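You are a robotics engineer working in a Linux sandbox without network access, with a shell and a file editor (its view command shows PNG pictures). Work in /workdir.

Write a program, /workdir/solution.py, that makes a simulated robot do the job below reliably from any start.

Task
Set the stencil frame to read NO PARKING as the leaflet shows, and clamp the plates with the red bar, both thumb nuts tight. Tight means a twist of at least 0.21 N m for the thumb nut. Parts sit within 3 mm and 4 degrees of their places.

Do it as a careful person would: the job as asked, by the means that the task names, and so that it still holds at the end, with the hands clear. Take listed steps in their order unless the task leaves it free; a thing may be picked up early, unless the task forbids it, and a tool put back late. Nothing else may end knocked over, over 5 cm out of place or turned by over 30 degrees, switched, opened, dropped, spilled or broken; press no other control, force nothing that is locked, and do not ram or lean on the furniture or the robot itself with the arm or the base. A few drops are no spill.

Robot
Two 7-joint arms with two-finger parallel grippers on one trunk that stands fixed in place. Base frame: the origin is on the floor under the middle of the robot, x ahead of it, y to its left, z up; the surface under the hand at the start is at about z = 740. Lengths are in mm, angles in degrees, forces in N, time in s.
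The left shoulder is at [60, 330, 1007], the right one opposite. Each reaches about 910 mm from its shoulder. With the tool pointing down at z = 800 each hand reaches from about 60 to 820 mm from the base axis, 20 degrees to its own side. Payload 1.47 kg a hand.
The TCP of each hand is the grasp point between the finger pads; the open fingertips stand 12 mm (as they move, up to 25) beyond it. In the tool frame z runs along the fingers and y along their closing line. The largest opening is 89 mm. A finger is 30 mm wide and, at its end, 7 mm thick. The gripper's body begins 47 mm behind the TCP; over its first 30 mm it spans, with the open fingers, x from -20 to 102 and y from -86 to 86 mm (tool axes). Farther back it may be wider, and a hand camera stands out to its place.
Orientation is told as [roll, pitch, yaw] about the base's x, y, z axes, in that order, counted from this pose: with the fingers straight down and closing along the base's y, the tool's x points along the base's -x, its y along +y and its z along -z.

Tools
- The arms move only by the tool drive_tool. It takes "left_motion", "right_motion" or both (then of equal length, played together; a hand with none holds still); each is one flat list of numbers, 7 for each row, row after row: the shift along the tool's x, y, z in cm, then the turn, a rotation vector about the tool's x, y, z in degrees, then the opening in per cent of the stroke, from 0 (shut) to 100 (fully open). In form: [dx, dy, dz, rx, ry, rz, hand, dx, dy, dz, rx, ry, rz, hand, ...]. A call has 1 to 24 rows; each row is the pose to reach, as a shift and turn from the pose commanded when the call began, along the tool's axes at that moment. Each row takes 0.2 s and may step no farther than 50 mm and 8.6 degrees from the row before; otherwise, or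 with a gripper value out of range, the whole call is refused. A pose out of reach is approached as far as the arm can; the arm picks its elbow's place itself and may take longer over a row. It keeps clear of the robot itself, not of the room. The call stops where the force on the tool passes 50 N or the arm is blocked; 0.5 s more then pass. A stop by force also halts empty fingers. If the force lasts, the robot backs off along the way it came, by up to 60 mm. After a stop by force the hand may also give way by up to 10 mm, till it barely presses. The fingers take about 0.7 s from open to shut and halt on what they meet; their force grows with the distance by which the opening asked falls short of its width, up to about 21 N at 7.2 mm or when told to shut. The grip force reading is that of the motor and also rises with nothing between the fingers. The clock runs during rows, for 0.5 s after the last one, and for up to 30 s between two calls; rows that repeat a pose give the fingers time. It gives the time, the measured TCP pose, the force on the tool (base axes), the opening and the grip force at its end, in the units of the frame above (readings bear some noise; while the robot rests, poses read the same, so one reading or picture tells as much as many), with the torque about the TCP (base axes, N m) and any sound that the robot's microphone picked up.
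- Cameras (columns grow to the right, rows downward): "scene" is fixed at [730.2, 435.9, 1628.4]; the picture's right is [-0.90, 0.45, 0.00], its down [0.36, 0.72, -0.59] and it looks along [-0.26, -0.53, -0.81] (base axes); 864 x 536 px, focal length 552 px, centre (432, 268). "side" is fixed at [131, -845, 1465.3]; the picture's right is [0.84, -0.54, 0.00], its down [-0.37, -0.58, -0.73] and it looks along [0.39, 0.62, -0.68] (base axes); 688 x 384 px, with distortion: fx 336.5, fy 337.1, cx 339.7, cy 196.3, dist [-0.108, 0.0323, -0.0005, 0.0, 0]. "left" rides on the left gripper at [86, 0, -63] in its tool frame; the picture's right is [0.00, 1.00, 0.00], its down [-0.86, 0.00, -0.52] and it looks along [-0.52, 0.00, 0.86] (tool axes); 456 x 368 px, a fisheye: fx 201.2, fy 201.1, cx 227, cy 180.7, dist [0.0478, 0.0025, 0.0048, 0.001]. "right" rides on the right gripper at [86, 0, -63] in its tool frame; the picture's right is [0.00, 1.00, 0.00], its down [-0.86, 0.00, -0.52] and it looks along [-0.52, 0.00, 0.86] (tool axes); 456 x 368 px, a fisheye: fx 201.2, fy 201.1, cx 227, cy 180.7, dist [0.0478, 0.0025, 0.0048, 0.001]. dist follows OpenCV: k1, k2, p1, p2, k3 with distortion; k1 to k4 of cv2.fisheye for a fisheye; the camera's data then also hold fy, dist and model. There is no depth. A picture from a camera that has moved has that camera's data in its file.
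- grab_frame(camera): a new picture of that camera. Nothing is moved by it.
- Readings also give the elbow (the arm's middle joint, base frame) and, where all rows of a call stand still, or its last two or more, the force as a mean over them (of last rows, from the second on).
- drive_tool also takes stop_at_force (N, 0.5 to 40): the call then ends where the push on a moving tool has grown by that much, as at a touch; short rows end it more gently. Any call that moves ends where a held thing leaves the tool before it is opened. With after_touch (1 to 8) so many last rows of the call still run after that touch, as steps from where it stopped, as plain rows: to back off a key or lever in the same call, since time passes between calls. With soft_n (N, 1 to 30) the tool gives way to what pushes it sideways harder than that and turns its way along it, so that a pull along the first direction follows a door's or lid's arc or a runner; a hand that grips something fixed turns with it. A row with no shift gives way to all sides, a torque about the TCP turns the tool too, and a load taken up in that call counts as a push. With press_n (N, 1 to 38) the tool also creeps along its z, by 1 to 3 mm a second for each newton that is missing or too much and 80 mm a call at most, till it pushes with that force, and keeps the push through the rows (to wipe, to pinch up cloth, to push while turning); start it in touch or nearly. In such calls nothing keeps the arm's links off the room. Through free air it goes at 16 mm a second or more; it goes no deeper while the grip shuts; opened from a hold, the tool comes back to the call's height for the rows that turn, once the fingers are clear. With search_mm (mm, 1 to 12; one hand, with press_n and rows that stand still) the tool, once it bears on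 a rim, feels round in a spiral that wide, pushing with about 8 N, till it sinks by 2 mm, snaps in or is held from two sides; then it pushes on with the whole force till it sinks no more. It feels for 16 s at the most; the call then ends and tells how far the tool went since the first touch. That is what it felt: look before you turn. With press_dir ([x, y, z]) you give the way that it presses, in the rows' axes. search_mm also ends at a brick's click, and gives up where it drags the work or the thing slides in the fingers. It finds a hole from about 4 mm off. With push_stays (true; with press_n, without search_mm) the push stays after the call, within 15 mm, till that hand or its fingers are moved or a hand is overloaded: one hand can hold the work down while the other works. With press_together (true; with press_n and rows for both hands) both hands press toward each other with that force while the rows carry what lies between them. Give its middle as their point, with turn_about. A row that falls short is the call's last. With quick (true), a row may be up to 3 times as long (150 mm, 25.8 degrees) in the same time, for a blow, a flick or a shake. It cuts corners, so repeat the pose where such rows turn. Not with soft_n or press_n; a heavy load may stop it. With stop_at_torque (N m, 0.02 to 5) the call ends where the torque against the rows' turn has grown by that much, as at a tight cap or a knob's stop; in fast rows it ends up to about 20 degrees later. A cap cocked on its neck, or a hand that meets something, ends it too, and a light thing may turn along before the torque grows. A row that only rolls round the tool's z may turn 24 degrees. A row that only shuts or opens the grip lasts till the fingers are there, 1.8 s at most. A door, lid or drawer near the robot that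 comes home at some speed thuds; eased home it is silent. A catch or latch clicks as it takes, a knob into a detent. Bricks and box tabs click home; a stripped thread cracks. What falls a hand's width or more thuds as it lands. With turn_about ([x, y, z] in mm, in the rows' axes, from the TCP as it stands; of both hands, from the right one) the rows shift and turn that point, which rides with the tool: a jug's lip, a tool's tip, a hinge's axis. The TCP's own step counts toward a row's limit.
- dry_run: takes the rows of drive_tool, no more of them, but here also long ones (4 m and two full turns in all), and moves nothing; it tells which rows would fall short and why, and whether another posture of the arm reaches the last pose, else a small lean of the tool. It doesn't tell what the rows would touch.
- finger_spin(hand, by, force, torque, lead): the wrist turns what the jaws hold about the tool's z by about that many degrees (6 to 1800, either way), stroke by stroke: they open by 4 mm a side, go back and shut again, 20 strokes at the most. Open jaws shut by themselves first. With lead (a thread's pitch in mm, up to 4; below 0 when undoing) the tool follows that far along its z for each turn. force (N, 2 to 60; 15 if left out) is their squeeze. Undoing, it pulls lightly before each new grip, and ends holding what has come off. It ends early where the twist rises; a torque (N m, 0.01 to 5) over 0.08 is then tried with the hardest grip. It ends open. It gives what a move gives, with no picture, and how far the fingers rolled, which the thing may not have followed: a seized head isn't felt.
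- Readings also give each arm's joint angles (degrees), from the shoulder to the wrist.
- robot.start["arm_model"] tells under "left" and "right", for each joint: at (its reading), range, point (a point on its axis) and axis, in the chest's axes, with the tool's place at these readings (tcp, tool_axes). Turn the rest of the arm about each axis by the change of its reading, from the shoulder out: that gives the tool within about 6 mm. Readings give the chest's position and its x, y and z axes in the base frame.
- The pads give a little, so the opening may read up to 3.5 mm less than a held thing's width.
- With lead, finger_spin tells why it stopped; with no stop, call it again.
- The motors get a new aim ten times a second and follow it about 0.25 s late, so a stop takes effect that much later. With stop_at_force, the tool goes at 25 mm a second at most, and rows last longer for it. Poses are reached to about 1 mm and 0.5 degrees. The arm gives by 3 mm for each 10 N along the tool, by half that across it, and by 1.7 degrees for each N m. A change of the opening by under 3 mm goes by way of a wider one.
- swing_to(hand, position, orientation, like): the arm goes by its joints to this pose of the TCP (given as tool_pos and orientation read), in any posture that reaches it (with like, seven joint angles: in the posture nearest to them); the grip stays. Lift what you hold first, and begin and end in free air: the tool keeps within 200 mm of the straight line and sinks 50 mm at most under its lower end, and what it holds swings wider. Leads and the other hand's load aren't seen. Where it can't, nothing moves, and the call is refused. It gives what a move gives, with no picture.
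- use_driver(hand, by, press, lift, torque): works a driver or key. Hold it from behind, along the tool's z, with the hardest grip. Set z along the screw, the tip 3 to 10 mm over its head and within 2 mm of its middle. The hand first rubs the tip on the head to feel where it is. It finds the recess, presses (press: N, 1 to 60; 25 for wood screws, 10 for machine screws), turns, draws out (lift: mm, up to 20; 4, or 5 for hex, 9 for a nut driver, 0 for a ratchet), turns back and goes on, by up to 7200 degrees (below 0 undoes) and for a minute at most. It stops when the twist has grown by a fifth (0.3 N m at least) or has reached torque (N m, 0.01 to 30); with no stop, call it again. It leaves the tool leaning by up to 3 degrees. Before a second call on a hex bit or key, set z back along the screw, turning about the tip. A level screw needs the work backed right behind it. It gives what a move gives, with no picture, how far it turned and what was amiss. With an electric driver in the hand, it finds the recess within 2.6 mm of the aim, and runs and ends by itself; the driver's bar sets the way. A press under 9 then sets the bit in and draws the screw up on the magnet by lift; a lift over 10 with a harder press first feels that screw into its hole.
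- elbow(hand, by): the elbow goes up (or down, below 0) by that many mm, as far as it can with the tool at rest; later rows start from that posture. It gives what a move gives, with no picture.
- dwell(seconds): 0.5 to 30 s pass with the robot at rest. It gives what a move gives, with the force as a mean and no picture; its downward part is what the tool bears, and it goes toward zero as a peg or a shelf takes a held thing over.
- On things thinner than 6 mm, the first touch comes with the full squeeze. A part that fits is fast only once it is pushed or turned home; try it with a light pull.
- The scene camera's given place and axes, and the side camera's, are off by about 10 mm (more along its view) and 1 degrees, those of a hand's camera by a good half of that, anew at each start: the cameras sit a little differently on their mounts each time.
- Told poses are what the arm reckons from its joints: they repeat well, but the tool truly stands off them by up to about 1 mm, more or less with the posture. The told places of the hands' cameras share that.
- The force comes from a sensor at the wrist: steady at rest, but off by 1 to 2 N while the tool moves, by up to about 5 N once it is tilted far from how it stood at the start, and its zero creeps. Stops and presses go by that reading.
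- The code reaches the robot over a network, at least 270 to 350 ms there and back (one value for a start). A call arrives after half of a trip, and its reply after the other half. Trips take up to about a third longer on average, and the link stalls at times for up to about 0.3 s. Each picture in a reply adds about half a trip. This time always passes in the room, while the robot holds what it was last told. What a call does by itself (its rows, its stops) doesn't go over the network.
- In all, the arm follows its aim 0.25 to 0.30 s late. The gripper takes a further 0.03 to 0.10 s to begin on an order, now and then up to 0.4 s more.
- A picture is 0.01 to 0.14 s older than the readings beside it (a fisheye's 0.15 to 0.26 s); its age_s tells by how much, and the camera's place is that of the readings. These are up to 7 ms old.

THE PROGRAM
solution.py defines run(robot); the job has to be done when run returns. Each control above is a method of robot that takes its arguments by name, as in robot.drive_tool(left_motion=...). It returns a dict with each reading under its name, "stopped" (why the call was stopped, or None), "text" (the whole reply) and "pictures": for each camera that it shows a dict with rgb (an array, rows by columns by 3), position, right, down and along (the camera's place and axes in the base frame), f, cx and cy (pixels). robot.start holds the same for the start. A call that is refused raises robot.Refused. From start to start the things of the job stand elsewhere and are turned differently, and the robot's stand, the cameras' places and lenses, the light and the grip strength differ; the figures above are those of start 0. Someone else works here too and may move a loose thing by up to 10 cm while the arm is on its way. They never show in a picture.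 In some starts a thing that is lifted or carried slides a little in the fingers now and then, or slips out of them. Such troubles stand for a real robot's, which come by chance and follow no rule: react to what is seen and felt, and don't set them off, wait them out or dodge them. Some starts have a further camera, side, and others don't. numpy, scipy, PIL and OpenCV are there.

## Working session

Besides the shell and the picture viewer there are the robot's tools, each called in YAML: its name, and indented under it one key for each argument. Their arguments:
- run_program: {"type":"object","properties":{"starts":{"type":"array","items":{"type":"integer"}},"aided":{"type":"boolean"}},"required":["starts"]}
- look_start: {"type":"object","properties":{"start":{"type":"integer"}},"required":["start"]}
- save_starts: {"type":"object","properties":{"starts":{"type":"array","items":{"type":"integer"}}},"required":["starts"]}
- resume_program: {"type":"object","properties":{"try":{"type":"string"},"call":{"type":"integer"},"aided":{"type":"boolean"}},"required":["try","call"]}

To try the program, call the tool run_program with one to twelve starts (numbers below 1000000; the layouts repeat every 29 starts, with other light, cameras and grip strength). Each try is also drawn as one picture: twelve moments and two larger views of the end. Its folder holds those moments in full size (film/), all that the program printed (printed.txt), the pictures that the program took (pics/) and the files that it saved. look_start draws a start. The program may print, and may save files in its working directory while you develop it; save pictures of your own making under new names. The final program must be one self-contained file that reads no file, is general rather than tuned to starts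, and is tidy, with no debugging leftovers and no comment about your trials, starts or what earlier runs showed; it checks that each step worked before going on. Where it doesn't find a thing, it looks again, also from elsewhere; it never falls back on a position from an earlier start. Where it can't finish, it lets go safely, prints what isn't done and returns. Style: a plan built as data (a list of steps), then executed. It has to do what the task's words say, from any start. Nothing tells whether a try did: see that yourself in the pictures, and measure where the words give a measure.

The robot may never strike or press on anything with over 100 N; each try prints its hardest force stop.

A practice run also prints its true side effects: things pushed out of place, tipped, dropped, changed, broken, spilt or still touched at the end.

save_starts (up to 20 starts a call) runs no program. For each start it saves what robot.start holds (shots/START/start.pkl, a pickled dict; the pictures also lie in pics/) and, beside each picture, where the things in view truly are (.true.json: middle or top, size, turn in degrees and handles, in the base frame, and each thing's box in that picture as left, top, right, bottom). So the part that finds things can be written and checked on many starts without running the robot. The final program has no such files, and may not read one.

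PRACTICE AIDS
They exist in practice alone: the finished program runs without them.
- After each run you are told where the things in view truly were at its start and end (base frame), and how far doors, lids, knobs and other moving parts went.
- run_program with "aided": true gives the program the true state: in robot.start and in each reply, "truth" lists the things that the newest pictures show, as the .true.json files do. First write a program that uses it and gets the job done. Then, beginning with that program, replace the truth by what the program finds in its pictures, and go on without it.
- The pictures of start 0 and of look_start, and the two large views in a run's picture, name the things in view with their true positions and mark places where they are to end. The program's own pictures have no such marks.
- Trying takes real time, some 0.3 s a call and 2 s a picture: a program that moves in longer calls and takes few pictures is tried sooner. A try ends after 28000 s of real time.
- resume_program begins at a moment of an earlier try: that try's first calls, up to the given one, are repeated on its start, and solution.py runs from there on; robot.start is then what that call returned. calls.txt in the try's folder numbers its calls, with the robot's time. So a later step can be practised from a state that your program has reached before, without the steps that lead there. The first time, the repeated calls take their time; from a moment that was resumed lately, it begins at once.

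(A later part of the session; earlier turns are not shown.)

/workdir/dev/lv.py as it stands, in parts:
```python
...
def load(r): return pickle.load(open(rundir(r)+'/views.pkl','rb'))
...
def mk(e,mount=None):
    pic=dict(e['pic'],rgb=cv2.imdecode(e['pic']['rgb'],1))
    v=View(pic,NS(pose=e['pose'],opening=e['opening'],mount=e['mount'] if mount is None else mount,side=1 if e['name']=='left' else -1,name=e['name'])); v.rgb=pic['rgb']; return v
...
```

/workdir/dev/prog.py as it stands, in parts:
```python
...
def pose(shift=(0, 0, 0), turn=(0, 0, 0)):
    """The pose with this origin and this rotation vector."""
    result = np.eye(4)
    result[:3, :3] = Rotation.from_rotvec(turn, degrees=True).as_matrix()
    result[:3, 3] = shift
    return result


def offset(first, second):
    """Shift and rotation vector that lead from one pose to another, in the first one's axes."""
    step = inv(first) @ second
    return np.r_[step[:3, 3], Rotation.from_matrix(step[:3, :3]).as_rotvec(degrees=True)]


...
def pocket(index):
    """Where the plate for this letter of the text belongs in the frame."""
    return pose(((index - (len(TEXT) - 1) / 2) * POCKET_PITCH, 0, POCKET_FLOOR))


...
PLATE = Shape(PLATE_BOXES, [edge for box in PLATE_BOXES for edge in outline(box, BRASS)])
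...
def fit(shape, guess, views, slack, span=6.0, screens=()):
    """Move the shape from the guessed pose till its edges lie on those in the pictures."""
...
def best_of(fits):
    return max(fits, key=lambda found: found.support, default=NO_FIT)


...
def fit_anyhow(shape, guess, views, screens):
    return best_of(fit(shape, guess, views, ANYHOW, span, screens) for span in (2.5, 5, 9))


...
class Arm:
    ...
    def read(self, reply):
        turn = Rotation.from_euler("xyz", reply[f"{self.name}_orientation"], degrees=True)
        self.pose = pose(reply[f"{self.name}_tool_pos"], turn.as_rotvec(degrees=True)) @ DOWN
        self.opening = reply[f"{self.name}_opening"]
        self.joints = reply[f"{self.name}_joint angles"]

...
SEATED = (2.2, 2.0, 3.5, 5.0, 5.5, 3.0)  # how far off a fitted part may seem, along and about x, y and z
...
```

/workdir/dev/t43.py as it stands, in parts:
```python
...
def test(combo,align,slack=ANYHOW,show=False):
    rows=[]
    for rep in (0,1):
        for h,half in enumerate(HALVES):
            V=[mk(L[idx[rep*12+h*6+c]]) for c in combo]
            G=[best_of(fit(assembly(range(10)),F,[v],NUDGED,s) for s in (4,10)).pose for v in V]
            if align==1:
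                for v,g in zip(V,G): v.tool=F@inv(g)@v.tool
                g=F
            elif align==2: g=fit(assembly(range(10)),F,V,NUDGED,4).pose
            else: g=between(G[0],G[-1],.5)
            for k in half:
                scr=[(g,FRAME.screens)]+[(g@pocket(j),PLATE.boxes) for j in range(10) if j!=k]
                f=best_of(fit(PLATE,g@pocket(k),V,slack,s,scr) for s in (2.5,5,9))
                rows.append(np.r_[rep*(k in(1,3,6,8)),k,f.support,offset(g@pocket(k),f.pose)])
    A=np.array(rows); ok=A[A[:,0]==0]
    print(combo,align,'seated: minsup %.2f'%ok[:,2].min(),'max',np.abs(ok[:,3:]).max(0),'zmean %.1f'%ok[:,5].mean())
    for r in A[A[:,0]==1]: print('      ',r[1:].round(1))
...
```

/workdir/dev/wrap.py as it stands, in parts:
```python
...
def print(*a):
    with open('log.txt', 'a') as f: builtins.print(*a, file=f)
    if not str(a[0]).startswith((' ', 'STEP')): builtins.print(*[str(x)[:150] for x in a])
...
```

run_program:
  starts: [1160,1170,1174,1178,1179,1181,1182,1185,1186,1187,1188,32]

```text
start 1160: the program ran to its end; ended at 904 s after 277 calls; force stops 0; side effects: none; picture: runs/031_start1160/film.png
truly, at the start (base frame, mm): stencil frame middle [388.0, -145.0, 758.0], turned -92.0 degrees; letter n plate middle [511.0, 211.0, 750.0], turned 176.0 degrees; letter o plate middle [514.0, -256.0, 750.0], turned -91.0 degrees; blank plate middle [732.0, 123.0, 750.0], turned 80.0 degrees; letter p plate middle [354.0, 286.0, 750.0], turned -20.0 degrees; letter a plate middle [571.0, -357.0, 750.0], turned -94.0 degrees; letter r plate middle [589.0, 58.0, 750.0], turned 21.0 degrees; letter k plate middle [563.0, -85.0, 750.0], turned -85.0 degrees; letter i plate middle [392.0, -566.0, 750.0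], turned -48.0 degrees; letter n plate middle [651.0, -470.0, 750.0], turned -1.0 degrees; letter g plate middle [521.0, -169.0, 750.0], turned 78.0 degrees; clamp bar middle [287.0, -134.0, 748.0], turned -92.0 degrees; thumb nut middle [234.0, 31.0, 749.0], turned 154.0 degrees; thumb nut middle [499.0, -520.0, 749.0], turned -150.0 degrees; leaflet middle [781.0, -164.0, 873.0], turned -80.0 degrees
truly, at the end (base frame, mm): stencil frame middle [384.0, -143.0, 758.0], turned -92.0 degrees; letter n plate middle [391.0, 86.0, 755.0], turned -92.0 degrees; letter o plate middle [389.0, 35.0, 755.0], turned -92.0 degrees; blank plate middle [388.0, -16.0, 755.0], turned -91.0 degrees; letter p plate middle [386.0, -67.0, 755.0], turned -92.0 degrees; letter a plate middle [385.0, -117.0, 755.0], turned -92.0 degrees; letter r plate middle [383.0, -169.0, 755.0], turned -92.0 degrees; letter k plate middle [382.0, -220.0, 755.0], turned -92.0 degrees; letter i plate middle [381.0, -271.0, 755.0], turned -92.0 degrees; letter n plate middle [380.0, -322.0, 755.0], turned -92.0 degrees; letter g plate middle [378.0, -372.0, 755.0], turned -92.0 degrees; clamp bar middle [350.0, -142.0, 755.0], turned -92.0 degrees; thumb nut middle [358.0, 129.0, 772.0], turned -135.0 degrees; thumb nut middle [342.0, -413.0, 772.0], turned 143.0 degrees
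ALL DONE calls 277 t=904.0 real=2056

start 1170: the program ran to its end; ended at 963 s after 320 calls; force stops 0; side effects: none; picture: runs/031_start1170/film.png
truly, at the start (base frame, mm): stencil frame middle [565.0, -68.0, 758.0], turned -89.0 degrees; letter n plate middle [736.0, 187.0, 750.0], turned -94.0 degrees; letter o plate middle [723.0, -223.0, 750.0], turned 54.0 degrees; blank plate middle [728.0, 106.0, 750.0], turned -94.0 degrees; letter p plate middle [774.0, 325.0, 750.0], turned 143.0 degrees; letter a plate middle [841.0, -387.0, 750.0], turned 22.0 degrees; letter r plate middle [592.0, 325.0, 750.0], turned -168.0 degrees; letter k plate middle [757.0, 1.0, 750.0], turned 175.0 degrees; letter i plate middle [522.0, -448.0, 750.0], turned -105.0 degrees; letter n plate middle [692.0, -349.0, 750.0], turned -88.0 degrees; letter g plate middle [736.0, -104.0, 750.0], turned -90.0 degrees; clamp bar middle [454.0, -56.0, 748.0], turned -93.0 degrees; thumb nut middle [486.0, 270.0, 749.0], turned 32.0 degrees; thumb nut middle [681.0, -411.0, 749.0], turned -129.0 degrees
truly, at the end (base frame, mm): stencil frame middle [564.0, -69.0, 758.0], turned -89.0 degrees; letter n plate middle [560.0, 161.0, 755.0], turned -89.0 degrees; letter o plate middle [560.0, 110.0, 755.0], turned -89.0 degrees; blank plate middle [561.0, 59.0, 755.0], turned -89.0 degrees; letter p plate middle [563.0, 8.0, 755.0], turned -89.0 degrees; letter a plate middle [563.0, -43.0, 755.0], turned -89.0 degrees; letter r plate middle [564.0, -94.0, 755.0], turned -89.0 degrees; letter k plate middle [565.0, -145.0, 755.0], turned -89.0 degrees; letter i plate middle [566.0, -196.0, 755.0], turned -89.0 degrees; letter n plate middle [567.0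, -247.0, 755.0], turned -89.0 degrees; letter g plate middle [567.0, -298.0, 755.0], turned -89.0 degrees; clamp bar middle [530.0, -69.0, 755.0], turned -89.0 degrees; thumb nut middle [525.0, 202.0, 772.0], turned -50.0 degrees; thumb nut middle [534.0, -340.0, 772.0], turned 170.0 degrees
ALL DONE calls 320 t=963.1 real=2008

start 1174: the program ran to its end; ended at 887 s after 294 calls; force stops 0; side effects: none; picture: runs/031_start1174/film.png
truly, at the start (base frame, mm): stencil frame middle [503.0, -63.0, 758.0], turned -86.0 degrees; letter n plate middle [704.0, 174.0, 750.0], turned -95.0 degrees; letter o plate middle [646.0, -264.0, 750.0], turned -170.0 degrees; blank plate middle [696.0, 84.0, 750.0], turned -97.0 degrees; letter p plate middle [527.0, 311.0, 750.0], turned -76.0 degrees; letter a plate middle [670.0, -399.0, 750.0], turned 164.0 degrees; letter r plate middle [695.0, 291.0, 750.0], turned -174.0 degrees; letter k plate middle [638.0, 11.0, 750.0], turned -94.0 degrees; letter i plate middle [526.0, -495.0, 750.0], turned -14.0 degrees; letter n plate middle [771.0, -333.0, 750.0], turned 75.0 degrees; letter g plate middle [650.0, -85.0, 750.0], turned -66.0 degrees; clamp bar middle [393.0, -85.0, 748.0], turned -92.0 degrees; thumb nut middle [348.0, 318.0, 749.0], turned 20.0 degrees; thumb nut middle [339.0, -196.0, 749.0], turned -31.0 degrees
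truly, at the end (base frame, mm): stencil frame middle [502.0, -62.0, 758.0], turned -86.0 degrees; letter n plate middle [486.0, 166.0, 755.0], turned -86.0 degrees; letter o plate middle [489.0, 115.0, 755.0], turned -86.0 degrees; blank plate middle [493.0, 65.0, 755.0], turned -86.0 degrees; letter p plate middle [496.0, 14.0, 755.0], turned -86.0 degrees; letter a plate middle [500.0, -37.0, 755.0], turned -86.0 degrees; letter r plate middle [503.0, -88.0, 755.0], turned -86.0 degrees; letter k plate middle [507.0, -139.0, 755.0], turned -86.0 degrees; letter i plate middle [511.0, -190.0, 755.0], turned -86.0 degrees; letter n plate middle [514.0, -241.0, 755.0], turned -86.0 degrees; letter g plate middle [518.0, -292.0, 755.0], turned -86.0 degrees; clamp bar middle [468.0, -66.0, 755.0], turned -86.0 degrees; thumb nut middle [449.0, 206.0, 772.0], turned -58.0 degrees; thumb nut middle [486.0, -335.0, 772.0], turned -136.0 degrees
set plate 5, 'A': the move was stopped: stopped in row 1 (right hand): the held thing left the tool; the commanded pose is now the measured one
ALL DONE calls 294 t=886.7 real=1938

start 1178: the program ran to its end; ended at 887 s after 289 calls; force stops 0; side effects: none; picture: runs/031_start1178/film.png
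truly, at the start (base frame, mm): stencil frame middle [447.0, -143.0, 758.0], turned -88.0 degrees; letter n plate middle [645.0, 248.0, 750.0], turned 88.0 degrees; letter o plate middle [589.0, -319.0, 750.0], turned 124.0 degrees; blank plate middle [589.0, 81.0, 750.0], turned 54.0 degrees; letter p plate middle [510.0, 212.0, 750.0], turned -87.0 degrees; letter a plate middle [575.0, -470.0, 750.0], turned -137.0 degrees; letter r plate middle [447.0, 314.0, 750.0], turned 130.0 degrees; letter k plate middle [592.0, -30.0, 750.0], turned -72.0 degrees; letter i plate middle [448.0, -536.0, 750.0], turned 29.0 degrees; letter n plate middle [584.0, -609.0, 750.0], turned 35.0 degrees; letter g plate middle [651.0, -185.0, 750.0], turned -12.0 degrees; clamp bar middle [345.0, -93.0, 748.0], turned -91.0 degrees; thumb nut middle [296.0, 86.0, 749.0], turned -178.0 degrees; thumb nut middle [351.0, -455.0, 749.0], turned -160.0 degrees
truly, at the end (base frame, mm): stencil frame middle [445.0, -144.0, 758.0], turned -88.0 degrees; letter n plate middle [438.0, 86.0, 755.0], turned -88.0 degrees; letter o plate middle [439.0, 35.0, 755.0], turned -89.0 degrees; blank plate middle [442.0, -16.0, 755.0], turned -88.0 degrees; letter p plate middle [443.0, -67.0, 755.0], turned -88.0 degrees; letter a plate middle [445.0, -118.0, 755.0], turned -88.0 degrees; letter r plate middle [446.0, -169.0, 755.0], turned -88.0 degrees; letter k plate middle [448.0, -220.0, 755.0], turned -88.0 degrees; letter i plate middle [450.0, -271.0, 755.0], turned -88.0 degrees; letter n plate middle [452.0, -322.0, 755.0], turned -88.0 degrees; letter g plate middle [453.0, -373.0, 755.0], turned -88.0 degrees; clamp bar middle [411.0, -145.0, 755.0], turned -88.0 degrees; thumb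 nut middle [402.0, 126.0, 772.0], turned -95.0 degrees; thumb nut middle [421.0, -416.0, 772.0], turned 161.0 degrees
set plate 2, 'O': the move was stopped: stopped in row 11 (right hand): the held thing left the tool; the commanded pose is now the measured one
set plate 2, 'O': the part does not lie where it was seen
ALL DONE calls 289 t=886.8 real=1922

start 1179: the program ran to its end; ended at 944 s after 292 calls; force stops 0; side effects: none; picture: runs/031_start1179/film.png
truly, at the start (base frame, mm): stencil frame middle [551.0, -25.0, 758.0], turned -91.0 degrees; letter n plate middle [716.0, 386.0, 750.0], turned -101.0 degrees; letter o plate middle [672.0, -121.0, 750.0], turned -92.0 degrees; blank plate middle [715.0, 286.0, 750.0], turned -157.0 degrees; letter p plate middle [469.0, 338.0, 750.0], turned 61.0 degrees; letter a plate middle [684.0, -227.0, 750.0], turned -58.0 degrees; letter r plate middle [545.0, 500.0, 750.0], turned -70.0 degrees; letter k plate middle [730.0, 47.0, 750.0], turned -73.0 degrees; letter i plate middle [542.0, -413.0, 750.0], turned 44.0 degrees; letter n plate middle [756.0, -381.0, 750.0], turned -12.0 degrees; letter g plate middle [719.0, -44.0, 750.0], turned -103.0 degrees; clamp bar middle [441.0, -19.0, 748.0], turned -90.0 degrees; thumb nut middle [611.0, 340.0, 749.0], turned 146.0 degrees; thumb nut middle [386.0, -290.0, 749.0], turned -27.0 degrees; leaflet middle [895.0, -27.0, 873.0], turned -89.0 degrees
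truly, at the end (base frame, mm): stencil frame middle [548.0, -26.0, 758.0], turned -91.0 degrees; letter n plate middle [553.0, 204.0, 755.0], turned -92.0 degrees; letter o plate middle [551.0, 153.0, 755.0], turned -91.0 degrees; blank plate middle [551.0, 101.0, 755.0], turned -91.0 degrees; letter p plate middle [550.0, 51.0, 755.0], turned -91.0 degrees; letter a plate middle [549.0, 0.0, 755.0], turned -91.0 degrees; letter r plate middle [548.0, -51.0, 755.0], turned -91.0 degrees; letter k plate middle [548.0, -102.0, 755.0], turned -91.0 degrees; letter i plate middle [547.0, -153.0, 755.0], turned -91.0 degrees; letter n plate middle [546.0, -205.0, 755.0], turned -91.0 degrees; letter g plate middle [544.0, -255.0, 755.0], turned -92.0 degrees; clamp bar middle [515.0, -26.0, 755.0], turned -91.0 degrees; thumb nut middle [520.0, 246.0, 772.0], turned 59.0 degrees; thumb nut middle [509.0, -296.0, 772.0], turned 94.0 degrees
ALL DONE calls 292 t=943.9 real=2209

start 1181: the program ran to its end; ended at 881 s after 288 calls; force stops 0; side effects: none; picture: runs/031_start1181/film.png
truly, at the start (base frame, mm): stencil frame middle [402.0, -113.0, 758.0], turned -88.0 degrees; letter n plate middle [554.0, 130.0, 750.0], turned -107.0 degrees; letter o plate middle [551.0, -213.0, 750.0], turned -78.0 degrees; blank plate middle [534.0, 33.0, 750.0], turned -77.0 degrees; letter p plate middle [459.0, 347.0, 750.0], turned -114.0 degrees; letter a plate middle [560.0, -312.0, 750.0], turned -93.0 degrees; letter r plate middle [337.0, 254.0, 750.0], turned -108.0 degrees; letter k plate middle [587.0, 242.0, 750.0], turned -119.0 degrees; letter i plate middle [528.0, -494.0, 750.0], turned 133.0 degrees; letter n plate middle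 [683.0, -338.0, 750.0], turned -56.0 degrees; letter g plate middle [540.0, -94.0, 750.0], turned 111.0 degrees; clamp bar middle [274.0, -118.0, 748.0], turned -96.0 degrees; thumb nut middle [252.0, 229.0, 749.0], turned 121.0 degrees; thumb nut middle [330.0, -460.0, 749.0], turned 150.0 degrees; leaflet middle [725.0, -29.0, 873.0], turned -88.0 degrees; line paint can middle [888.0, 420.0, 855.0], turned -70.0 degrees
truly, at the end (base frame, mm): stencil frame middle [401.0, -112.0, 758.0], turned -88.0 degrees; letter n plate middle [394.0, 117.0, 755.0], turned -88.0 degrees; letter o plate middle [395.0, 67.0, 755.0], turned -88.0 degrees; blank plate middle [397.0, 15.0, 755.0], turned -88.0 degrees; letter p plate middle [399.0, -35.0, 755.0], turned -88.0 degrees; letter a plate middle [401.0, -87.0, 755.0], turned -88.0 degrees; letter r plate middle [402.0, -138.0, 755.0], turned -88.0 degrees; letter k plate middle [404.0, -189.0, 755.0], turned -88.0 degrees; letter i plate middle [406.0, -240.0, 755.0], turned -88.0 degrees; letter n plate middle [408.0, -290.0, 755.0], turned -88.0 degrees; letter g plate middle [409.0, -342.0, 755.0], turned -88.0 degrees; clamp bar middle [367.0, -114.0, 755.0], turned -88.0 degrees; thumb nut middle [358.0, 157.0, 772.0], turned -167.0 degrees; thumb nut middle [377.0, -384.0, 772.0], turned 120.0 degrees
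set plate 5, 'A': the fingers closed on nothing
set plate 5, 'A': the part does not lie where it was seen
ALL DONE calls 288 t=880.9 real=1834

start 1182: the program ran to its end; ended at 945 s after 308 calls; force stops 0; side effects: none; picture: runs/031_start1182/film.png
truly, at the start (base frame, mm): stencil frame middle [530.0, -58.0, 758.0], turned -91.0 degrees; letter n plate middle [773.0, 221.0, 750.0], turned 108.0 degrees; letter o plate middle [680.0, -194.0, 750.0], turned -108.0 degrees; blank plate middle [656.0, 220.0, 750.0], turned -5.0 degrees; letter p plate middle [564.0, 375.0, 750.0], turned 91.0 degrees; letter a plate middle [652.0, -301.0, 750.0], turned -79.0 degrees; letter r plate middle [744.0, 383.0, 750.0], turned 45.0 degrees; letter k plate middle [729.0, 38.0, 750.0], turned -91.0 degrees; letter i plate middle [562.0, -452.0, 750.0], turned -17.0 degrees; letter n plate middle [419.0, -465.0, 750.0], turned -87.0 degrees; letter g plate middle [661.0, -95.0, 750.0], turned -91.0 degrees; clamp bar middle [413.0, 15.0, 748.0], turned -88.0 degrees; thumb nut middle [458.0, 347.0, 749.0], turned 111.0 degrees; thumb nut middle [691.0, -375.0, 749.0], turned 127.0 degrees
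truly, at the end (base frame, mm): stencil frame middle [529.0, -57.0, 758.0], turned -91.0 degrees; letter n plate middle [533.0, 172.0, 755.0], turned -91.0 degrees; letter o plate middle [532.0, 121.0, 755.0], turned -91.0 degrees; blank plate middle [532.0, 70.0, 755.0], turned -91.0 degrees; letter p plate middle [531.0, 19.0, 755.0], turned -91.0 degrees; letter a plate middle [529.0, -31.0, 755.0], turned -91.0 degrees; letter r plate middle [529.0, -83.0, 755.0], turned -91.0 degrees; letter k plate middle [528.0, -134.0, 755.0], turned -91.0 degrees; letter i plate middle [527.0, -184.0, 755.0], turned -91.0 degrees; letter n plate middle [526.0, -236.0, 755.0], turned -91.0 degrees; letter g plate middle [525.0, -287.0, 755.0], turned -91.0 degrees; clamp bar middle [496.0, -57.0, 755.0], turned -91.0 degrees; thumb nut middle [500.0, 214.0, 772.0], turned -28.0 degrees; thumb nut middle [490.0, -328.0, 772.0], turned 41.0 degrees
ALL DONE calls 308 t=945.1 real=2070

start 1185: the program ran to its end; ended at 859 s after 278 calls; force stops 0; side effects: none; picture: runs/031_start1185/film.png
truly, at the start (base frame, mm): stencil frame middle [496.0, -140.0, 758.0], turned -89.0 degrees; letter n plate middle [666.0, 75.0, 750.0], turned -179.0 degrees; letter o plate middle [691.0, -255.0, 750.0], turned -91.0 degrees; blank plate middle [643.0, -23.0, 750.0], turned -75.0 degrees; letter p plate middle [585.0, 234.0, 750.0], turned -171.0 degrees; letter a plate middle [708.0, -533.0, 750.0], turned -135.0 degrees; letter r plate middle [764.0, 107.0, 750.0], turned -23.0 degrees; letter k plate middle [628.0, -174.0, 750.0], turned -87.0 degrees; letter i plate middle [386.0, -610.0, 750.0], turned -81.0 degrees; letter n plate middle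 [592.0, -538.0, 750.0], turned -1.0 degrees; letter g plate middle [641.0, -400.0, 750.0], turned 90.0 degrees; clamp bar middle [382.0, -151.0, 748.0], turned -95.0 degrees; thumb nut middle [432.0, 255.0, 749.0], turned -53.0 degrees; thumb nut middle [516.0, -506.0, 749.0], turned 111.0 degrees; leaflet middle [874.0, -179.0, 873.0], turned -85.0 degrees
truly, at the end (base frame, mm): stencil frame middle [496.0, -140.0, 758.0], turned -88.0 degrees; letter n plate middle [489.0, 89.0, 755.0], turned -89.0 degrees; letter o plate middle [491.0, 38.0, 755.0], turned -88.0 degrees; blank plate middle [493.0, -13.0, 755.0], turned -88.0 degrees; letter p plate middle [494.0, -63.0, 755.0], turned -88.0 degrees; letter a plate middle [495.0, -115.0, 755.0], turned -88.0 degrees; letter r plate middle [496.0, -166.0, 755.0], turned -88.0 degrees; letter k plate middle [498.0, -216.0, 755.0], turned -88.0 degrees; letter i plate middle [499.0, -268.0, 755.0], turned -89.0 degrees; letter n plate middle [501.0, -319.0, 755.0], turned -88.0 degrees; letter g plate middle [502.0, -370.0, 755.0], turned -89.0 degrees; clamp bar middle [462.0, -141.0, 755.0], turned -89.0 degrees; thumb nut middle [454.0, 129.0, 772.0], turned 174.0 degrees; thumb nut middle [469.0, -412.0, 772.0], turned 50.0 degrees
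set plate 2, 'O': the part does not lie where it was seen
ALL DONE calls 278 t=858.4 real=1846

start 1186: the program ran to its end; ended at 904 s after 280 calls; force stops 0; side effects: none; picture: runs/031_start1186/film.png
truly, at the start (base frame, mm): stencil frame middle [423.0, -118.0, 758.0], turned -89.0 degrees; letter n plate middle [502.0, 336.0, 750.0], turned -101.0 degrees; letter o plate middle [591.0, -242.0, 750.0], turned -105.0 degrees; blank plate middle [567.0, 59.0, 750.0], turned -29.0 degrees; letter p plate middle [375.0, 292.0, 750.0], turned 22.0 degrees; letter a plate middle [593.0, -333.0, 750.0], turned 116.0 degrees; letter r plate middle [548.0, 219.0, 750.0], turned -119.0 degrees; letter k plate middle [553.0, -51.0, 750.0], turned -95.0 degrees; letter i plate middle [579.0, -521.0, 750.0], turned 78.0 degrees; letter n plate middle [282.0, -432.0, 750.0], turned -152.0 degrees; letter g plate middle [573.0, -142.0, 750.0], turned -171.0 degrees; clamp bar middle [320.0, -71.0, 748.0], turned -91.0 degrees; thumb nut middle [279.0, 276.0, 749.0], turned 48.0 degrees; thumb nut middle [268.0, -245.0, 749.0], turned 19.0 degrees; leaflet middle [782.0, -41.0, 873.0], turned -92.0 degrees
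truly, at the end (base frame, mm): stencil frame middle [423.0, -117.0, 758.0], turned -89.0 degrees; letter n plate middle [421.0, 112.0, 755.0], turned -89.0 degrees; letter o plate middle [421.0, 62.0, 755.0], turned -89.0 degrees; blank plate middle [421.0, 11.0, 755.0], turned -90.0 degrees; letter p plate middle [423.0, -41.0, 755.0], turned -89.0 degrees; letter a plate middle [422.0, -91.0, 755.0], turned -89.0 degrees; letter r plate middle [423.0, -142.0, 755.0], turned -89.0 degrees; letter k plate middle [424.0, -193.0, 755.0], turned -89.0 degrees; letter i plate middle [425.0, -244.0, 755.0], turned -90.0 degrees; letter n plate middle [426.0, -295.0, 755.0], turned -90.0 degrees; letter g plate middle [426.0, -346.0, 755.0], turned -89.0 degrees; clamp bar middle [389.0, -118.0, 755.0], turned -89.0 degrees; thumb nut middle [386.0, 154.0, 772.0], turned -54.0 degrees; thumb nut middle [393.0, -388.0, 772.0], turned -84.0 degrees
ALL DONE calls 280 t=903.9 real=1949

start 1187: the program ran to its end; ended at 900 s after 283 calls; force stops 0; side effects: none; picture: runs/031_start1187/film.png
truly, at the start (base frame, mm): stencil frame middle [459.0, -114.0, 758.0], turned -92.0 degrees; letter n plate middle [618.0, 163.0, 750.0], turned 109.0 degrees; letter o plate middle [634.0, -254.0, 750.0], turned -65.0 degrees; blank plate middle [632.0, 23.0, 750.0], turned -99.0 degrees; letter p plate middle [378.0, 341.0, 750.0], turned 108.0 degrees; letter a plate middle [586.0, -400.0, 750.0], turned 29.0 degrees; letter r plate middle [619.0, 285.0, 750.0], turned 41.0 degrees; letter k plate middle [593.0, -48.0, 750.0], turned -90.0 degrees; letter i plate middle [359.0, -517.0, 750.0], turned 104.0 degrees; letter n plate middle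 [581.0, -549.0, 750.0], turned 61.0 degrees; letter g plate middle [586.0, -131.0, 750.0], turned 1.0 degrees; clamp bar middle [344.0, -58.0, 748.0], turned -92.0 degrees; thumb nut middle [288.0, 78.0, 749.0], turned -103.0 degrees; thumb nut middle [441.0, -486.0, 749.0], turned -19.0 degrees
truly, at the end (base frame, mm): stencil frame middle [455.0, -113.0, 758.0], turned -92.0 degrees; letter n plate middle [461.0, 116.0, 755.0], turned -92.0 degrees; letter o plate middle [460.0, 65.0, 755.0], turned -92.0 degrees; blank plate middle [459.0, 14.0, 755.0], turned -92.0 degrees; letter p plate middle [457.0, -37.0, 755.0], turned -92.0 degrees; letter a plate middle [456.0, -88.0, 755.0], turned -91.0 degrees; letter r plate middle [455.0, -139.0, 755.0], turned -92.0 degrees; letter k plate middle [454.0, -190.0, 755.0], turned -91.0 degrees; letter i plate middle [452.0, -241.0, 755.0], turned -92.0 degrees; letter n plate middle [451.0, -292.0, 755.0], turned -92.0 degrees; letter g plate middle [450.0, -342.0, 755.0], turned -92.0 degrees; clamp bar middle [422.0, -113.0, 755.0], turned -92.0 degrees; thumb nut middle [428.0, 159.0, 772.0], turned 6.0 degrees; thumb nut middle [414.0, -383.0, 772.0], turned -88.0 degrees
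ALL DONE calls 283 t=899.6 real=2028

start 1188: the program ran to its end; ended at 905 s after 291 calls; force stops 0; side effects: none; picture: runs/031_start1188/film.png
truly, at the start (base frame, mm): stencil frame middle [517.0, -124.0, 758.0], turned -89.0 degrees; letter n plate middle [644.0, 110.0, 750.0], turned -92.0 degrees; letter o plate middle [647.0, -472.0, 750.0], turned -1.0 degrees; blank plate middle [699.0, -95.0, 750.0], turned -95.0 degrees; letter p plate middle [508.0, 272.0, 750.0], turned 175.0 degrees; letter a plate middle [674.0, -315.0, 750.0], turned 97.0 degrees; letter r plate middle [667.0, 252.0, 750.0], turned -104.0 degrees; letter k plate middle [371.0, -231.0, 750.0], turned 101.0 degrees; letter i plate middle [396.0, -481.0, 750.0], turned -150.0 degrees; letter n plate middle [395.0, -329.0, 750.0], turned -147.0 degrees; letter g plate middle [647.0, -193.0, 750.0], turned -80.0 degrees; clamp bar middle [369.0, 155.0, 748.0], turned 91.0 degrees; thumb nut middle [422.0, 227.0, 749.0], turned -144.0 degrees; thumb nut middle [512.0, -467.0, 749.0], turned -131.0 degrees
truly, at the end (base frame, mm): stencil frame middle [516.0, -125.0, 758.0], turned -89.0 degrees; letter n plate middle [512.0, 105.0, 755.0], turned -89.0 degrees; letter o plate middle [513.0, 53.0, 755.0], turned -89.0 degrees; blank plate middle [514.0, 3.0, 755.0], turned -89.0 degrees; letter p plate middle [514.0, -48.0, 755.0], turned -89.0 degrees; letter a plate middle [515.0, -100.0, 755.0], turned -89.0 degrees; letter r plate middle [517.0, -150.0, 755.0], turned -89.0 degrees; letter k plate middle [517.0, -201.0, 755.0], turned -89.0 degrees; letter i plate middle [518.0, -252.0, 755.0], turned -89.0 degrees; letter n plate middle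 [519.0, -303.0, 755.0], turned -89.0 degrees; letter g plate middle [520.0, -354.0, 755.0], turned -89.0 degrees; clamp bar middle [483.0, -126.0, 755.0], turned 91.0 degrees; thumb nut middle [477.0, 146.0, 772.0], turned 159.0 degrees; thumb nut middle [486.0, -396.0, 772.0], turned 149.0 degrees
set plate 3, ' ': the move was stopped: stopped in row 7 (right hand): the held thing left the tool; the commanded pose is now the measured one
set plate 3, ' ': the part does not lie where it was seen
ALL DONE calls 291 t=905.2 real=2031

start 32: the program ran to its end; ended at 1315 s after 530 calls; force stops 0; side effects: none; picture: runs/031_start32/film.png
truly, at the start (base frame, mm): stencil frame middle [456.0, -68.0, 758.0], turned -91.0 degrees; letter n plate middle [728.0, 154.0, 750.0], turned -15.0 degrees; letter o plate middle [628.0, -27.0, 750.0], turned -127.0 degrees; blank plate middle [287.0, 64.0, 750.0], turned 3.0 degrees; letter p plate middle [368.0, 413.0, 750.0], turned -140.0 degrees; letter a plate middle [609.0, -263.0, 750.0], turned -98.0 degrees; letter r plate middle [527.0, 320.0, 750.0], turned 164.0 degrees; letter k plate middle [600.0, 111.0, 750.0], turned 18.0 degrees; letter i plate middle [522.0, -421.0, 750.0], turned -85.0 degrees; letter n plate middle [643.0, -381.0, 750.0], turned -89.0 degrees; letter g plate middle [608.0, -134.0, 750.0], turned 123.0 degrees; clamp bar middle [353.0, 4.0, 748.0], turned -88.0 degrees; thumb nut middle [301.0, 245.0, 749.0], turned -147.0 degrees; thumb nut middle [303.0, -446.0, 749.0], turned -46.0 degrees; leaflet middle [823.0, -149.0, 873.0], turned -89.0 degrees
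truly, at the end (base frame, mm): stencil frame middle [453.0, -67.0, 758.0], turned -91.0 degrees; letter n plate middle [457.0, 163.0, 755.0], turned -91.0 degrees; letter o plate middle [456.0, 112.0, 755.0], turned -91.0 degrees; blank plate middle [455.0, 61.0, 755.0], turned -91.0 degrees; letter p plate middle [455.0, 9.0, 755.0], turned -91.0 degrees; letter a plate middle [454.0, -41.0, 755.0], turned -90.0 degrees; letter r plate middle [453.0, -93.0, 755.0], turned -91.0 degrees; letter k plate middle [452.0, -143.0, 755.0], turned -91.0 degrees; letter i plate middle [451.0, -194.0, 755.0], turned -91.0 degrees; letter n plate middle [451.0, -245.0, 755.0], turned -91.0 degrees; letter g plate middle [450.0, -296.0, 755.0], turned -91.0 degrees; clamp bar middle [420.0, -67.0, 755.0], turned -91.0 degrees; thumb nut middle [423.0, 205.0, 772.0], turned 127.0 degrees; thumb nut middle [415.0, -337.0, 772.0], turned -87.0 degrees
set plate 3, ' ': the part does not lie where it was seen
check the text: a plate is amiss
check the text: a plate is amiss
check the text: a plate is amiss
check the text: a plate is amiss
check the text: a plate is amiss
check the text: a plate is amiss
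check the text: the move was stopped: stopped in row 1 (right hand): the held thing left the tool; the commanded pose is now the measured one
check the text: the part does not lie where it was seen
ALL DONE calls 530 t=1315.1 real=2918
```

```bash
cd /workdir/dev; cat > t45.py <<'E'
from lv import *
R=[]
for d in sorted(glob.glob('/workdir/runs/'+sys.argv[1]+'*')):
    r=d.split('/')[-1]; L=load(r); n=0
    for i,e in enumerate(L):
        if e['who']!='inspect': continue
        F=[f for f in e['fits'] if f[0]=='PLATE']; n+=len(F)==3
        for k in range(0,len(F),3):
            f=max(F[k:k+3],key=lambda f:f[3]); R.append((f'{r[9:]}:{i}:{e["name"][0]}{k//3}/{len(F)//3}',np.r_[f[3],offset(f[1],f[2])]))
    print(r[9:],n,end='; ')
A=np.array([r[1] for r in R if not r[0].startswith('32:')]); print(len(A)); print(np.percentile(A,[0,2,10,50,90,98,100],axis=0))
for n,a in R:
    if np.any(np.abs(a[1:7])>0.8*np.array(SEATED)) or a[0]<.7: print(n,a)
E
python3 t45.py 031
```

```text
1160 0; 1170 2; 1174 0; 1178 0; 1179 0; 1181 0; 1182 2; 1185 0; 1186 0; 1187 0; 1188 0; 32 5; 114
[[ 0.88 -0.73 -1.15 -0.95 -0.51 -3.25 -0.89]
 [ 0.9  -0.57 -0.73 -0.54 -0.13 -2.23 -0.75]
 [ 0.93 -0.26 -0.53 -0.27  0.19 -1.15 -0.57]
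 [ 0.97  0.08  0.13  0.61  0.97  0.38 -0.08]
 [ 1.    0.49  0.54  1.53  2.01  1.76  0.21]
 [ 1.    0.77  0.73  3.07  3.28  2.61  0.48]
 [ 1.    1.26  0.77  3.33  4.64  2.93  0.86]]
1178:46:r2/5 [ 0.92  0.43  0.73  3.24  4.28 -0.65 -0.21]
1179:43:r0/5 [ 0.91  1.16 -1.15  3.24  3.03 -3.25 -0.87]
1182:49:r3/5 [ 0.94 -0.57  0.19  3.33  4.64 -1.14  0.14]
32:53:r0/5 [ 0.89  0.83 -1.58  3.62 -2.5  -6.27  0.59]
32:59:l0/5 [ 0.96  0.52 -0.1   2.88  1.26 -0.45 -0.99]
32:61:r0/5 [ 0.85  0.56 -1.54  3.78 -3.39 -5.56  0.49]
32:61:r2/5 [ 0.85  0.03 -1.71  2.55 -5.12 -1.11  0.49]
32:73:r0/5 [ 0.87  0.93 -1.44  3.95 -1.75 -6.36  0.64]
32:73:r2/5 [ 0.85 -0.06 -1.55  2.37 -5.73 -1.15 -0.29]
32:87:r3/5 [ 0.93 -0.68  0.92  2.67  5.29  0.97 -0.28]
32:95:r0/5 [ 0.87  0.81 -1.33  3.68 -3.87 -5.31  0.75]
32:103:r0/5 [ 0.92  0.93 -1.45  3.53 -2.42 -6.1   0.61]
32:103:r3/5 [ 0.92 -0.38  0.88  1.6   4.41  0.91  0.47]
32:103:r4/5 [ 0.83 -1.06  0.18  1.74  4.1   1.09  1.38]
32:118:r3/5 [ 0.92 -0.48  0.8   2.55  4.97  1.24  0.2 ]
```

```bash
cd /workdir/dev; cat > t46.py <<'E'
from lv import *
from multiprocessing import Pool
SL=[(0.3,0.5,0.1,0.1,0.1,0.3),(0.1,0.2,0.05,0.05,0.05,0.1),(3,3,0.5,0.5,1,2),(3,3,0.2,0.2,0.5,1)]
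def one(d):
    r=d.split('/')[-1]; L=load(r); out=[]
    for i,e in enumerate(L):
        F=[f for f in e['fits'] if f[0]=='PLATE']
        if e['who']!='inspect' or not F: continue
        frame=F[0][6][1][0]; V=[]
        for x in (L[i-1],e):
            v=mk(x); g=max([f for f in x['fits'] if f[0]=='FRAME'],key=lambda f:f[3])[2]; v.tool=frame@inv(g)@v.tool; V.append(v)
        for k in range(0,len(F),3):
            goal,scr=F[k][1],F[k][6]; idx=int(round(offset(frame,goal)[0]/51+4.5))
            scr=[(p,PLATE.boxes if np.shape(b)==np.shape(PLATE.boxes) and np.allclose(b,PLATE.boxes) else b) for p,b in scr]
            res=[fit_anyhow(PLATE,goal,V,scr)]+[best_of(fit(PLATE,goal,V,s,sp,scr) for sp in (2.5,5)) for s in SL]
            out.append((f'{r[:3]}_{r[9:]}:{i}:{idx}',r[:3]=='030' and i<4 and idx in(1,3,6,8),np.array([np.r_[f.support,offset(goal,f.pose)] for f in res])))
    return out
if __name__=='__main__':
    R=sum(Pool(2).map(one,sorted(glob.glob('/workdir/runs/03[01]*'))),[]); pickle.dump(R,open('/tmp/t46.pkl','wb'))
    A=np.array([r[2] for r in R if not r[1]]); print(len(A))
    for k in range(5):
        print(k,'sup',np.percentile(A[:,k,0],[0,1,5,50]),'gap',np.percentile(A[:,0,0]-A[:,k,0],[95,99,100]),'max',np.abs(A[:,k,1:]).max(0),'p99',np.percentile(np.abs(A[:,k,1:]),99,axis=0))
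        for r in R:
            if r[1]: print('     ',r[0],r[2][k])
    for r in R:
        if not r[1] and r[2][1,0]<.7: print(r[0],r[2][:,0])
E
python3 t46.py
```

```text
206
0 sup [0.69 0.76 0.84 0.96] gap [0. 0. 0.] max [2.66 1.71 3.95 5.73 6.36 1.38] p99 [1.16 1.55 3.68 5.12 6.08 1.05]
      030_584:1:1 [ 0.99  3.48 -0.16  4.42  1.12 -9.45 -0.48]
      030_584:1:3 [ 1.   -0.52  4.85  4.17  5.74 -0.26  0.34]
      030_584:3:6 [ 0.7  -0.86 -3.04  5.21 -5.4   0.3  -0.28]
      030_584:3:8 [ 0.62  0.34  1.29 -2.34  0.45  5.84 -0.42]
1 sup [0.51 0.68 0.74 0.93] gap [0.19 0.23 0.36] max [1.07 1.02 0.09 0.06 0.03 0.44] p99 [0.65 0.71 0.08 0.05 0.03 0.36]
      030_584:1:1 [ 0.3  -0.16  0.49  0.02 -0.01 -0.01 -0.02]
      030_584:1:3 [ 0.71  0.28  4.67  0.02 -0.   -0.   -0.24]
      030_584:3:6 [ 0.5  -0.22 -1.11 -0.03  0.01  0.   -0.03]
      030_584:3:8 [ 0.51 -0.06  0.53  0.02 -0.01  0.   -0.23]
2 sup [0.42 0.63 0.7  0.9 ] gap [0.24 0.29 0.46] max [0.28 0.68 0.03 0.01 0.01 0.07] p99 [0.18 0.57 0.02 0.01 0.01 0.06]
      030_584:1:1 [ 0.33 -0.01  0.28  0.   -0.   -0.   -0.01]
      030_584:1:3 [ 0.31  0.04  0.    0.    0.   -0.   -0.01]
      030_584:3:6 [ 0.42 -0.   -0.41 -0.01  0.   -0.   -0.  ]
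      030_584:3:8 [ 0.49 -0.01  0.21  0.   -0.    0.   -0.01]
3 sup [0.71 0.75 0.78 0.95] gap [0.12 0.15 0.21] max [2.46 1.12 1.34 1.09 2.21 0.88] p99 [1.23 0.82 1.19 0.92 1.99 0.58]
      030_584:1:1 [ 0.82  3.67  0.4   0.71 -0.4   0.52  0.35]
      030_584:1:3 [ 0.7   0.3   4.86 -0.    0.09 -0.21 -0.39]
      030_584:3:6 [ 0.5  -0.5  -1.05 -0.39  0.01  0.06  0.04]
      030_584:3:8 [ 0.51 -0.15  0.49  0.45 -0.33  0.69 -0.63]
4 sup [0.62 0.72 0.76 0.94] gap [0.17 0.21 0.23] max [2.4  1.09 0.31 0.24 0.64 0.81] p99 [1.22 0.82 0.26 0.21 0.59 0.63]
      030_584:1:1 [ 0.77  3.4   0.58  0.16 -0.05  0.3   0.24]
      030_584:1:3 [ 0.69  0.32  4.87 -0.03  0.03 -0.03 -0.34]
      030_584:3:6 [ 0.53 -0.7  -1.14  0.01 -0.01  0.03 -0.15]
      030_584:3:8 [ 0.5  -0.12  0.64  0.05 -0.04  0.08 -0.59]
030_584:3:9 [0.88 0.51 0.42 0.84 0.8 ]
030_584:39:9 [0.85 0.63 0.56 0.83 0.62]
031_32:53:8 [0.92 0.68 0.68 0.8  0.72]
```

```bash
cd /workdir/dev; sed -i '$d' t43.py; sed -i '$d' t43.py; cat >> t43.py <<'E'
for combo in ((0,2),(0,3),(2,5)):
    for sl in ((3,3,0.5,0.5,1,2),(3,3,1,1,2,2)): print(sl); test(combo,1,sl)
E
python3 t43.py; sed -i 's/^SL=.*/SL=[(3,3,0.5,0.5,1,2),(3,3,1,1,2,2),(3,3,0.7,0.7,2,2),(3,3,1.5,1,4,2)]/; s/for sp in (2.5,5))/for sp in (2.5,5,9))/' t46.py; python3 t46.py | head -27
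```

```text
(3, 3, 0.5, 0.5, 1, 2)
206
0 sup [0.69 0.76 0.84 0.96] gap [0. 0. 0.] max [2.66 1.71 3.95 5.73 6.36 1.38] p99 [1.16 1.55 3.68 5.12 6.08 1.05]
      030_584:1:1 [ 0.99  3.48 -0.16  4.42  1.12 -9.45 -0.48]
      030_584:1:3 [ 1.   -0.52  4.85  4.17  5.74 -0.26  0.34]
      030_584:3:6 [ 0.7  -0.86 -3.04  5.21 -5.4   0.3  -0.28]
      030_584:3:8 [ 0.62  0.34  1.29 -2.34  0.45  5.84 -0.42]
1 sup [0.71 0.75 0.78 0.95] gap [0.11 0.15 0.21] max [2.46 1.12 1.34 1.11 2.21 0.88] p99 [1.23 0.82 1.25 0.92 2.03 0.58]
      030_584:1:1 [ 0.82  3.67  0.4   0.71 -0.4   0.52  0.35]
      030_584:1:3 [ 0.7   0.3   4.86 -0.    0.09 -0.21 -0.39]
      030_584:3:6 [ 0.52 -0.71 -1.16  0.05 -0.04  0.11 -0.14]
      030_584:3:8 [ 0.51 -0.15  0.49  0.45 -0.33  0.69 -0.63]
2 sup [0.75 0.77 0.82 0.96] gap [0.05 0.09 0.14] max [2.53 1.63 4.02 4.13 6.11 0.9 ] p99 [0.96 1.46 3.53 2.71 5.79 0.71]
      030_584:1:1 [ 0.98  3.26 -0.1   3.8   0.66 -8.54 -0.48]
      030_584:1:3 [ 1.   -0.22  4.81  3.06  4.01  0.69  0.17]
      030_584:3:6 [ 0.7  -0.61 -2.94  5.11 -2.71  0.67  0.32]
      030_584:3:8 [ 0.62  0.26  1.26 -2.3   0.16  5.21 -0.47]
3 sup [0.74 0.77 0.79 0.95] gap [0.08 0.13 0.16] max [2.48 1.28 3.37 2.01 3.03 0.89] p99 [0.93 0.85 1.51 1.43 2.77 0.67]
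      030_584:1:1 [ 0.93  2.75 -0.05  2.79 -0.21 -7.96 -0.13]
      030_584:1:3 [ 0.7   0.25  4.84  0.1   0.15 -0.72 -0.45]
      030_584:3:6 [ 0.59 -0.83 -1.2   0.16 -0.09  0.34 -0.08]
      030_584:3:8 [ 0.63  0.2   1.14 -1.95  0.15  5.63 -0.45]
4 sup [0.75 0.76 0.8  0.96] gap [0.05 0.09 0.15] max [2.59 1.52 4.61 3.49 6.68 0.89] p99 [1.01 1.45 3.68 2.26 6.39 0.77]
      030_584:1:1 [ 0.98  3.41 -0.14  4.2   0.88 -9.21 -0.46]
      030_584:1:3 [ 1.   -0.32  4.79  3.48  4.39  0.77  0.26]
      030_584:3:6 [ 0.75 -0.72 -3.08  6.28 -2.02 -1.02 -0.18]
      030_584:3:8 [ 0.63  0.31  1.24 -2.25  0.29  5.8  -0.48]Traceback (most recent call last):
  File "/workdir/dev/t43.py", line 23, in <module>
    for sl in ((3,3,0.5,0.5,1,2),(3,3,1,1,2,2)): print(sl); test(combo,1,sl)
                                                            ~~~~^^^^^^^^^^^^
  File "/workdir/dev/t43.py", line 7, in test
    for h,half in enumerate(HALVES):
                            ^^^^^^
NameError: name 'HALVES' is not defined
```

```bash
cd /workdir/dev; sed -i 's/enumerate(HALVES)/enumerate((range(5),range(5,10)))/; s/,(3,3,1,1,2,2)): print/,): print/' t43.py; python3 t43.py
```

```text
(3, 3, 0.5, 0.5, 1, 2)
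(0, 2) 1 seated: minsup 0.75 max [0.93 0.81 0.76 0.95 1.83 0.82] zmean -0.2
       [ 1.   0.8  3.7  0.3  0.5 -0.3  0.   0.3]
       [ 3.   0.7  0.5  4.8 -0.1  0.2 -0.  -0.2]
       [ 6.   0.6 -0.8 -1.1  0.4  0.   0.1 -0. ]
       [ 8.   0.8 -2.7  0.5  0.1 -0.2  0.3 -0.8]
(3, 3, 0.5, 0.5, 1, 2)
(0, 3) 1 seated: minsup 0.70 max [0.96 1.04 0.79 0.66 1.68 0.51] zmean -0.2
       [ 1.   0.9  3.7  0.4 -0.  -0.1 -0.5  0. ]
       [ 3.   0.7  0.3  4.8 -0.   0.1 -0.1 -0.3]
       [ 6.   0.6 -0.6 -4.1  0.4 -0.2 -0.1 -0.3]
       [ 8.   0.8 -2.6  0.6 -0.1  0.1  0.2 -0.5]
(3, 3, 0.5, 0.5, 1, 2)
(2, 5) 1 seated: minsup 0.83 max [1.02 1.08 0.52 0.57 1.76 0.77] zmean -0.1
       [ 1.   0.9  3.7  0.3  0.4 -0.2  0.3  0.2]
       [ 3.   0.7  0.4  4.8  0.1  0.1 -0.1 -0.4]
       [ 6.   0.9 -0.5 -4.2  1.4 -0.4 -0.5 -0.4]
       [ 8.   0.9 -2.7  0.7  0.3 -0.2 -0.2 -0.6]
```

```bash
cd /workdir/dev; python3 - <<'E'
s=open('t46.py').read()
s=s.replace("[best_of(fit(PLATE,goal,V,s,sp,scr) for sp in (2.5,5,9)) for s in SL]","[best_of(fit(PLATE,goal@pose(*g),V,SL[0],3,scr) for g in G) for G in GS]")
s=s.replace("def one(d):","""Z=[((0,0,0),)]
GS=[Z,Z+[((0,4,0),),((0,-4,0),),((3,0,0),),((-3,0,0),)],Z+[((0,4,3),(4,0,0)),((0,-4,3),(-4,0,0))],Z+[((0,4,3),),((0,-4,3),),((3,0,3),),((-3,0,3),)]]
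def one(d):""")
open('t47.py','w').write(s)
s=open('t43.py').read()
s=s.replace("best_of(fit(PLATE,g@pocket(k),V,slack,s,scr) for s in (2.5,5,9))","best_of(fit(PLATE,g@pocket(k)@pose((0,y,abs(y)*.75),(y,0,0)),V,slack,3,scr) for y in (0,4,-4))")
open('t48.py','w').write(s)
E
python3 t47.py | sed -n 7,26p; python3 t48.py
```

```text
1 sup [0.7  0.75 0.78 0.95] gap [0.13 0.15 0.22] max [2.45 1.11 1.32 1.07 2.19 0.88] p99 [1.23 0.81 1.2  0.93 1.98 0.59]
      030_584:1:1 [ 0.82  3.67  0.39  0.72 -0.42  0.52  0.36]
      030_584:1:3 [ 0.5   0.1  -3.7   0.35 -0.1   0.03 -0.76]
      030_584:3:6 [ 0.52 -0.67 -1.13 -0.03  0.01  0.18 -0.05]
      030_584:3:8 [ 0.51 -0.15  0.5   0.44 -0.32  0.69 -0.62]
2 sup [0.74 0.76 0.79 0.96] gap [0.11 0.13 0.14] max [2.45 1.11 1.33 1.09 2.19 0.88] p99 [1.11 0.81 1.2  0.93 2.01 0.59]
      030_584:1:1 [ 0.82  3.67  0.39  0.72 -0.42  0.52  0.36]
      030_584:1:3 [ 0.69  0.31  4.87 -0.02  0.11 -0.16 -0.37]
      030_584:3:6 [ 0.52 -0.38 -1.02 -0.61 -0.08 -0.17 -0.13]
      030_584:3:8 [ 0.51 -0.15  0.5   0.44 -0.32  0.69 -0.62]
3 sup [0.76 0.78 0.83 0.96] gap [0.04 0.06 0.12] max [2.45 1.56 3.26 4.69 2.19 1.37] p99 [1.25 1.49 3.14 4.6  2.05 1.28]
      030_584:1:1 [ 0.82  3.67  0.39  0.72 -0.42  0.52  0.36]
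      030_584:1:3 [ 1.   -0.37  4.83  3.56  4.78  0.28  0.25]
      030_584:3:6 [ 0.7  -0.96 -2.95  4.42 -4.54  0.37 -0.17]
      030_584:3:8 [ 0.64 -0.5  -1.03  3.83 -4.43  0.12 -1.02]
4 sup [0.71 0.76 0.79 0.96] gap [0.09 0.14 0.21] max [2.59 1.67 5.16 1.39 2.19 1.34] p99 [2.14 1.53 4.82 1.34 1.93 0.88]
      030_584:1:1 [ 0.92  4.    0.09  2.36 -0.3  -1.96  0.27]
      030_584:1:3 [ 0.65 -0.45 -2.77  3.21  0.05  0.08 -0.7 ]
      030_584:3:6 [ 0.73 -0.71 -4.56  3.39 -0.3  -0.22  0.23]
      030_584:3:8 [ 0.61 -0.51  0.04  2.74  0.11  0.16 -0.82]
(3, 3, 0.5, 0.5, 1, 2)
(0, 2) 1 seated: minsup 0.80 max [0.92 0.81 2.75 4.46 2.1  0.99] zmean 1.2
       [ 1.   0.8  3.7  0.4  0.5 -0.3  0.1  0.2]
       [ 3.   1.  -0.3  4.8  3.4  4.8  0.3  0.3]
       [ 6.   0.9 -0.5 -4.4  2.1 -3.6  0.1  0.4]
       [ 8.   0.8 -2.7  0.5  0.1 -0.2  0.3 -0.8]
(3, 3, 0.5, 0.5, 1, 2)
(0, 3) 1 seated: minsup 0.82 max [0.91 0.89 2.95 4.41 1.79 1.04] zmean 0.9
       [ 1.   0.8  3.9  0.1  1.8 -3.9 -0.5  0.4]
       [ 3.   1.  -0.1  4.8  3.1  4.4  0.3  0. ]
       [ 6.   0.9 -0.6 -4.1  2.5 -3.8  0.1  0.1]
       [ 8.   0.8 -2.6  0.6 -0.1  0.1  0.2 -0.5]
(3, 3, 0.5, 0.5, 1, 2)
(2, 5) 1 seated: minsup 0.83 max [1.02 1.08 2.68 4.44 2.1  1.17] zmean 0.7
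       [ 1.   0.9  3.7  0.3  0.4 -0.2  0.3  0.2]
       [ 3.   1.  -0.3  4.8  3.3  4.6 -0.4  0.3]
       [ 6.   0.9 -0.5 -4.2  2.3 -3.7  0.3  0.3]
       [ 8.   0.9 -2.7  0.7  0.3 -0.2 -0.2 -0.6]
```

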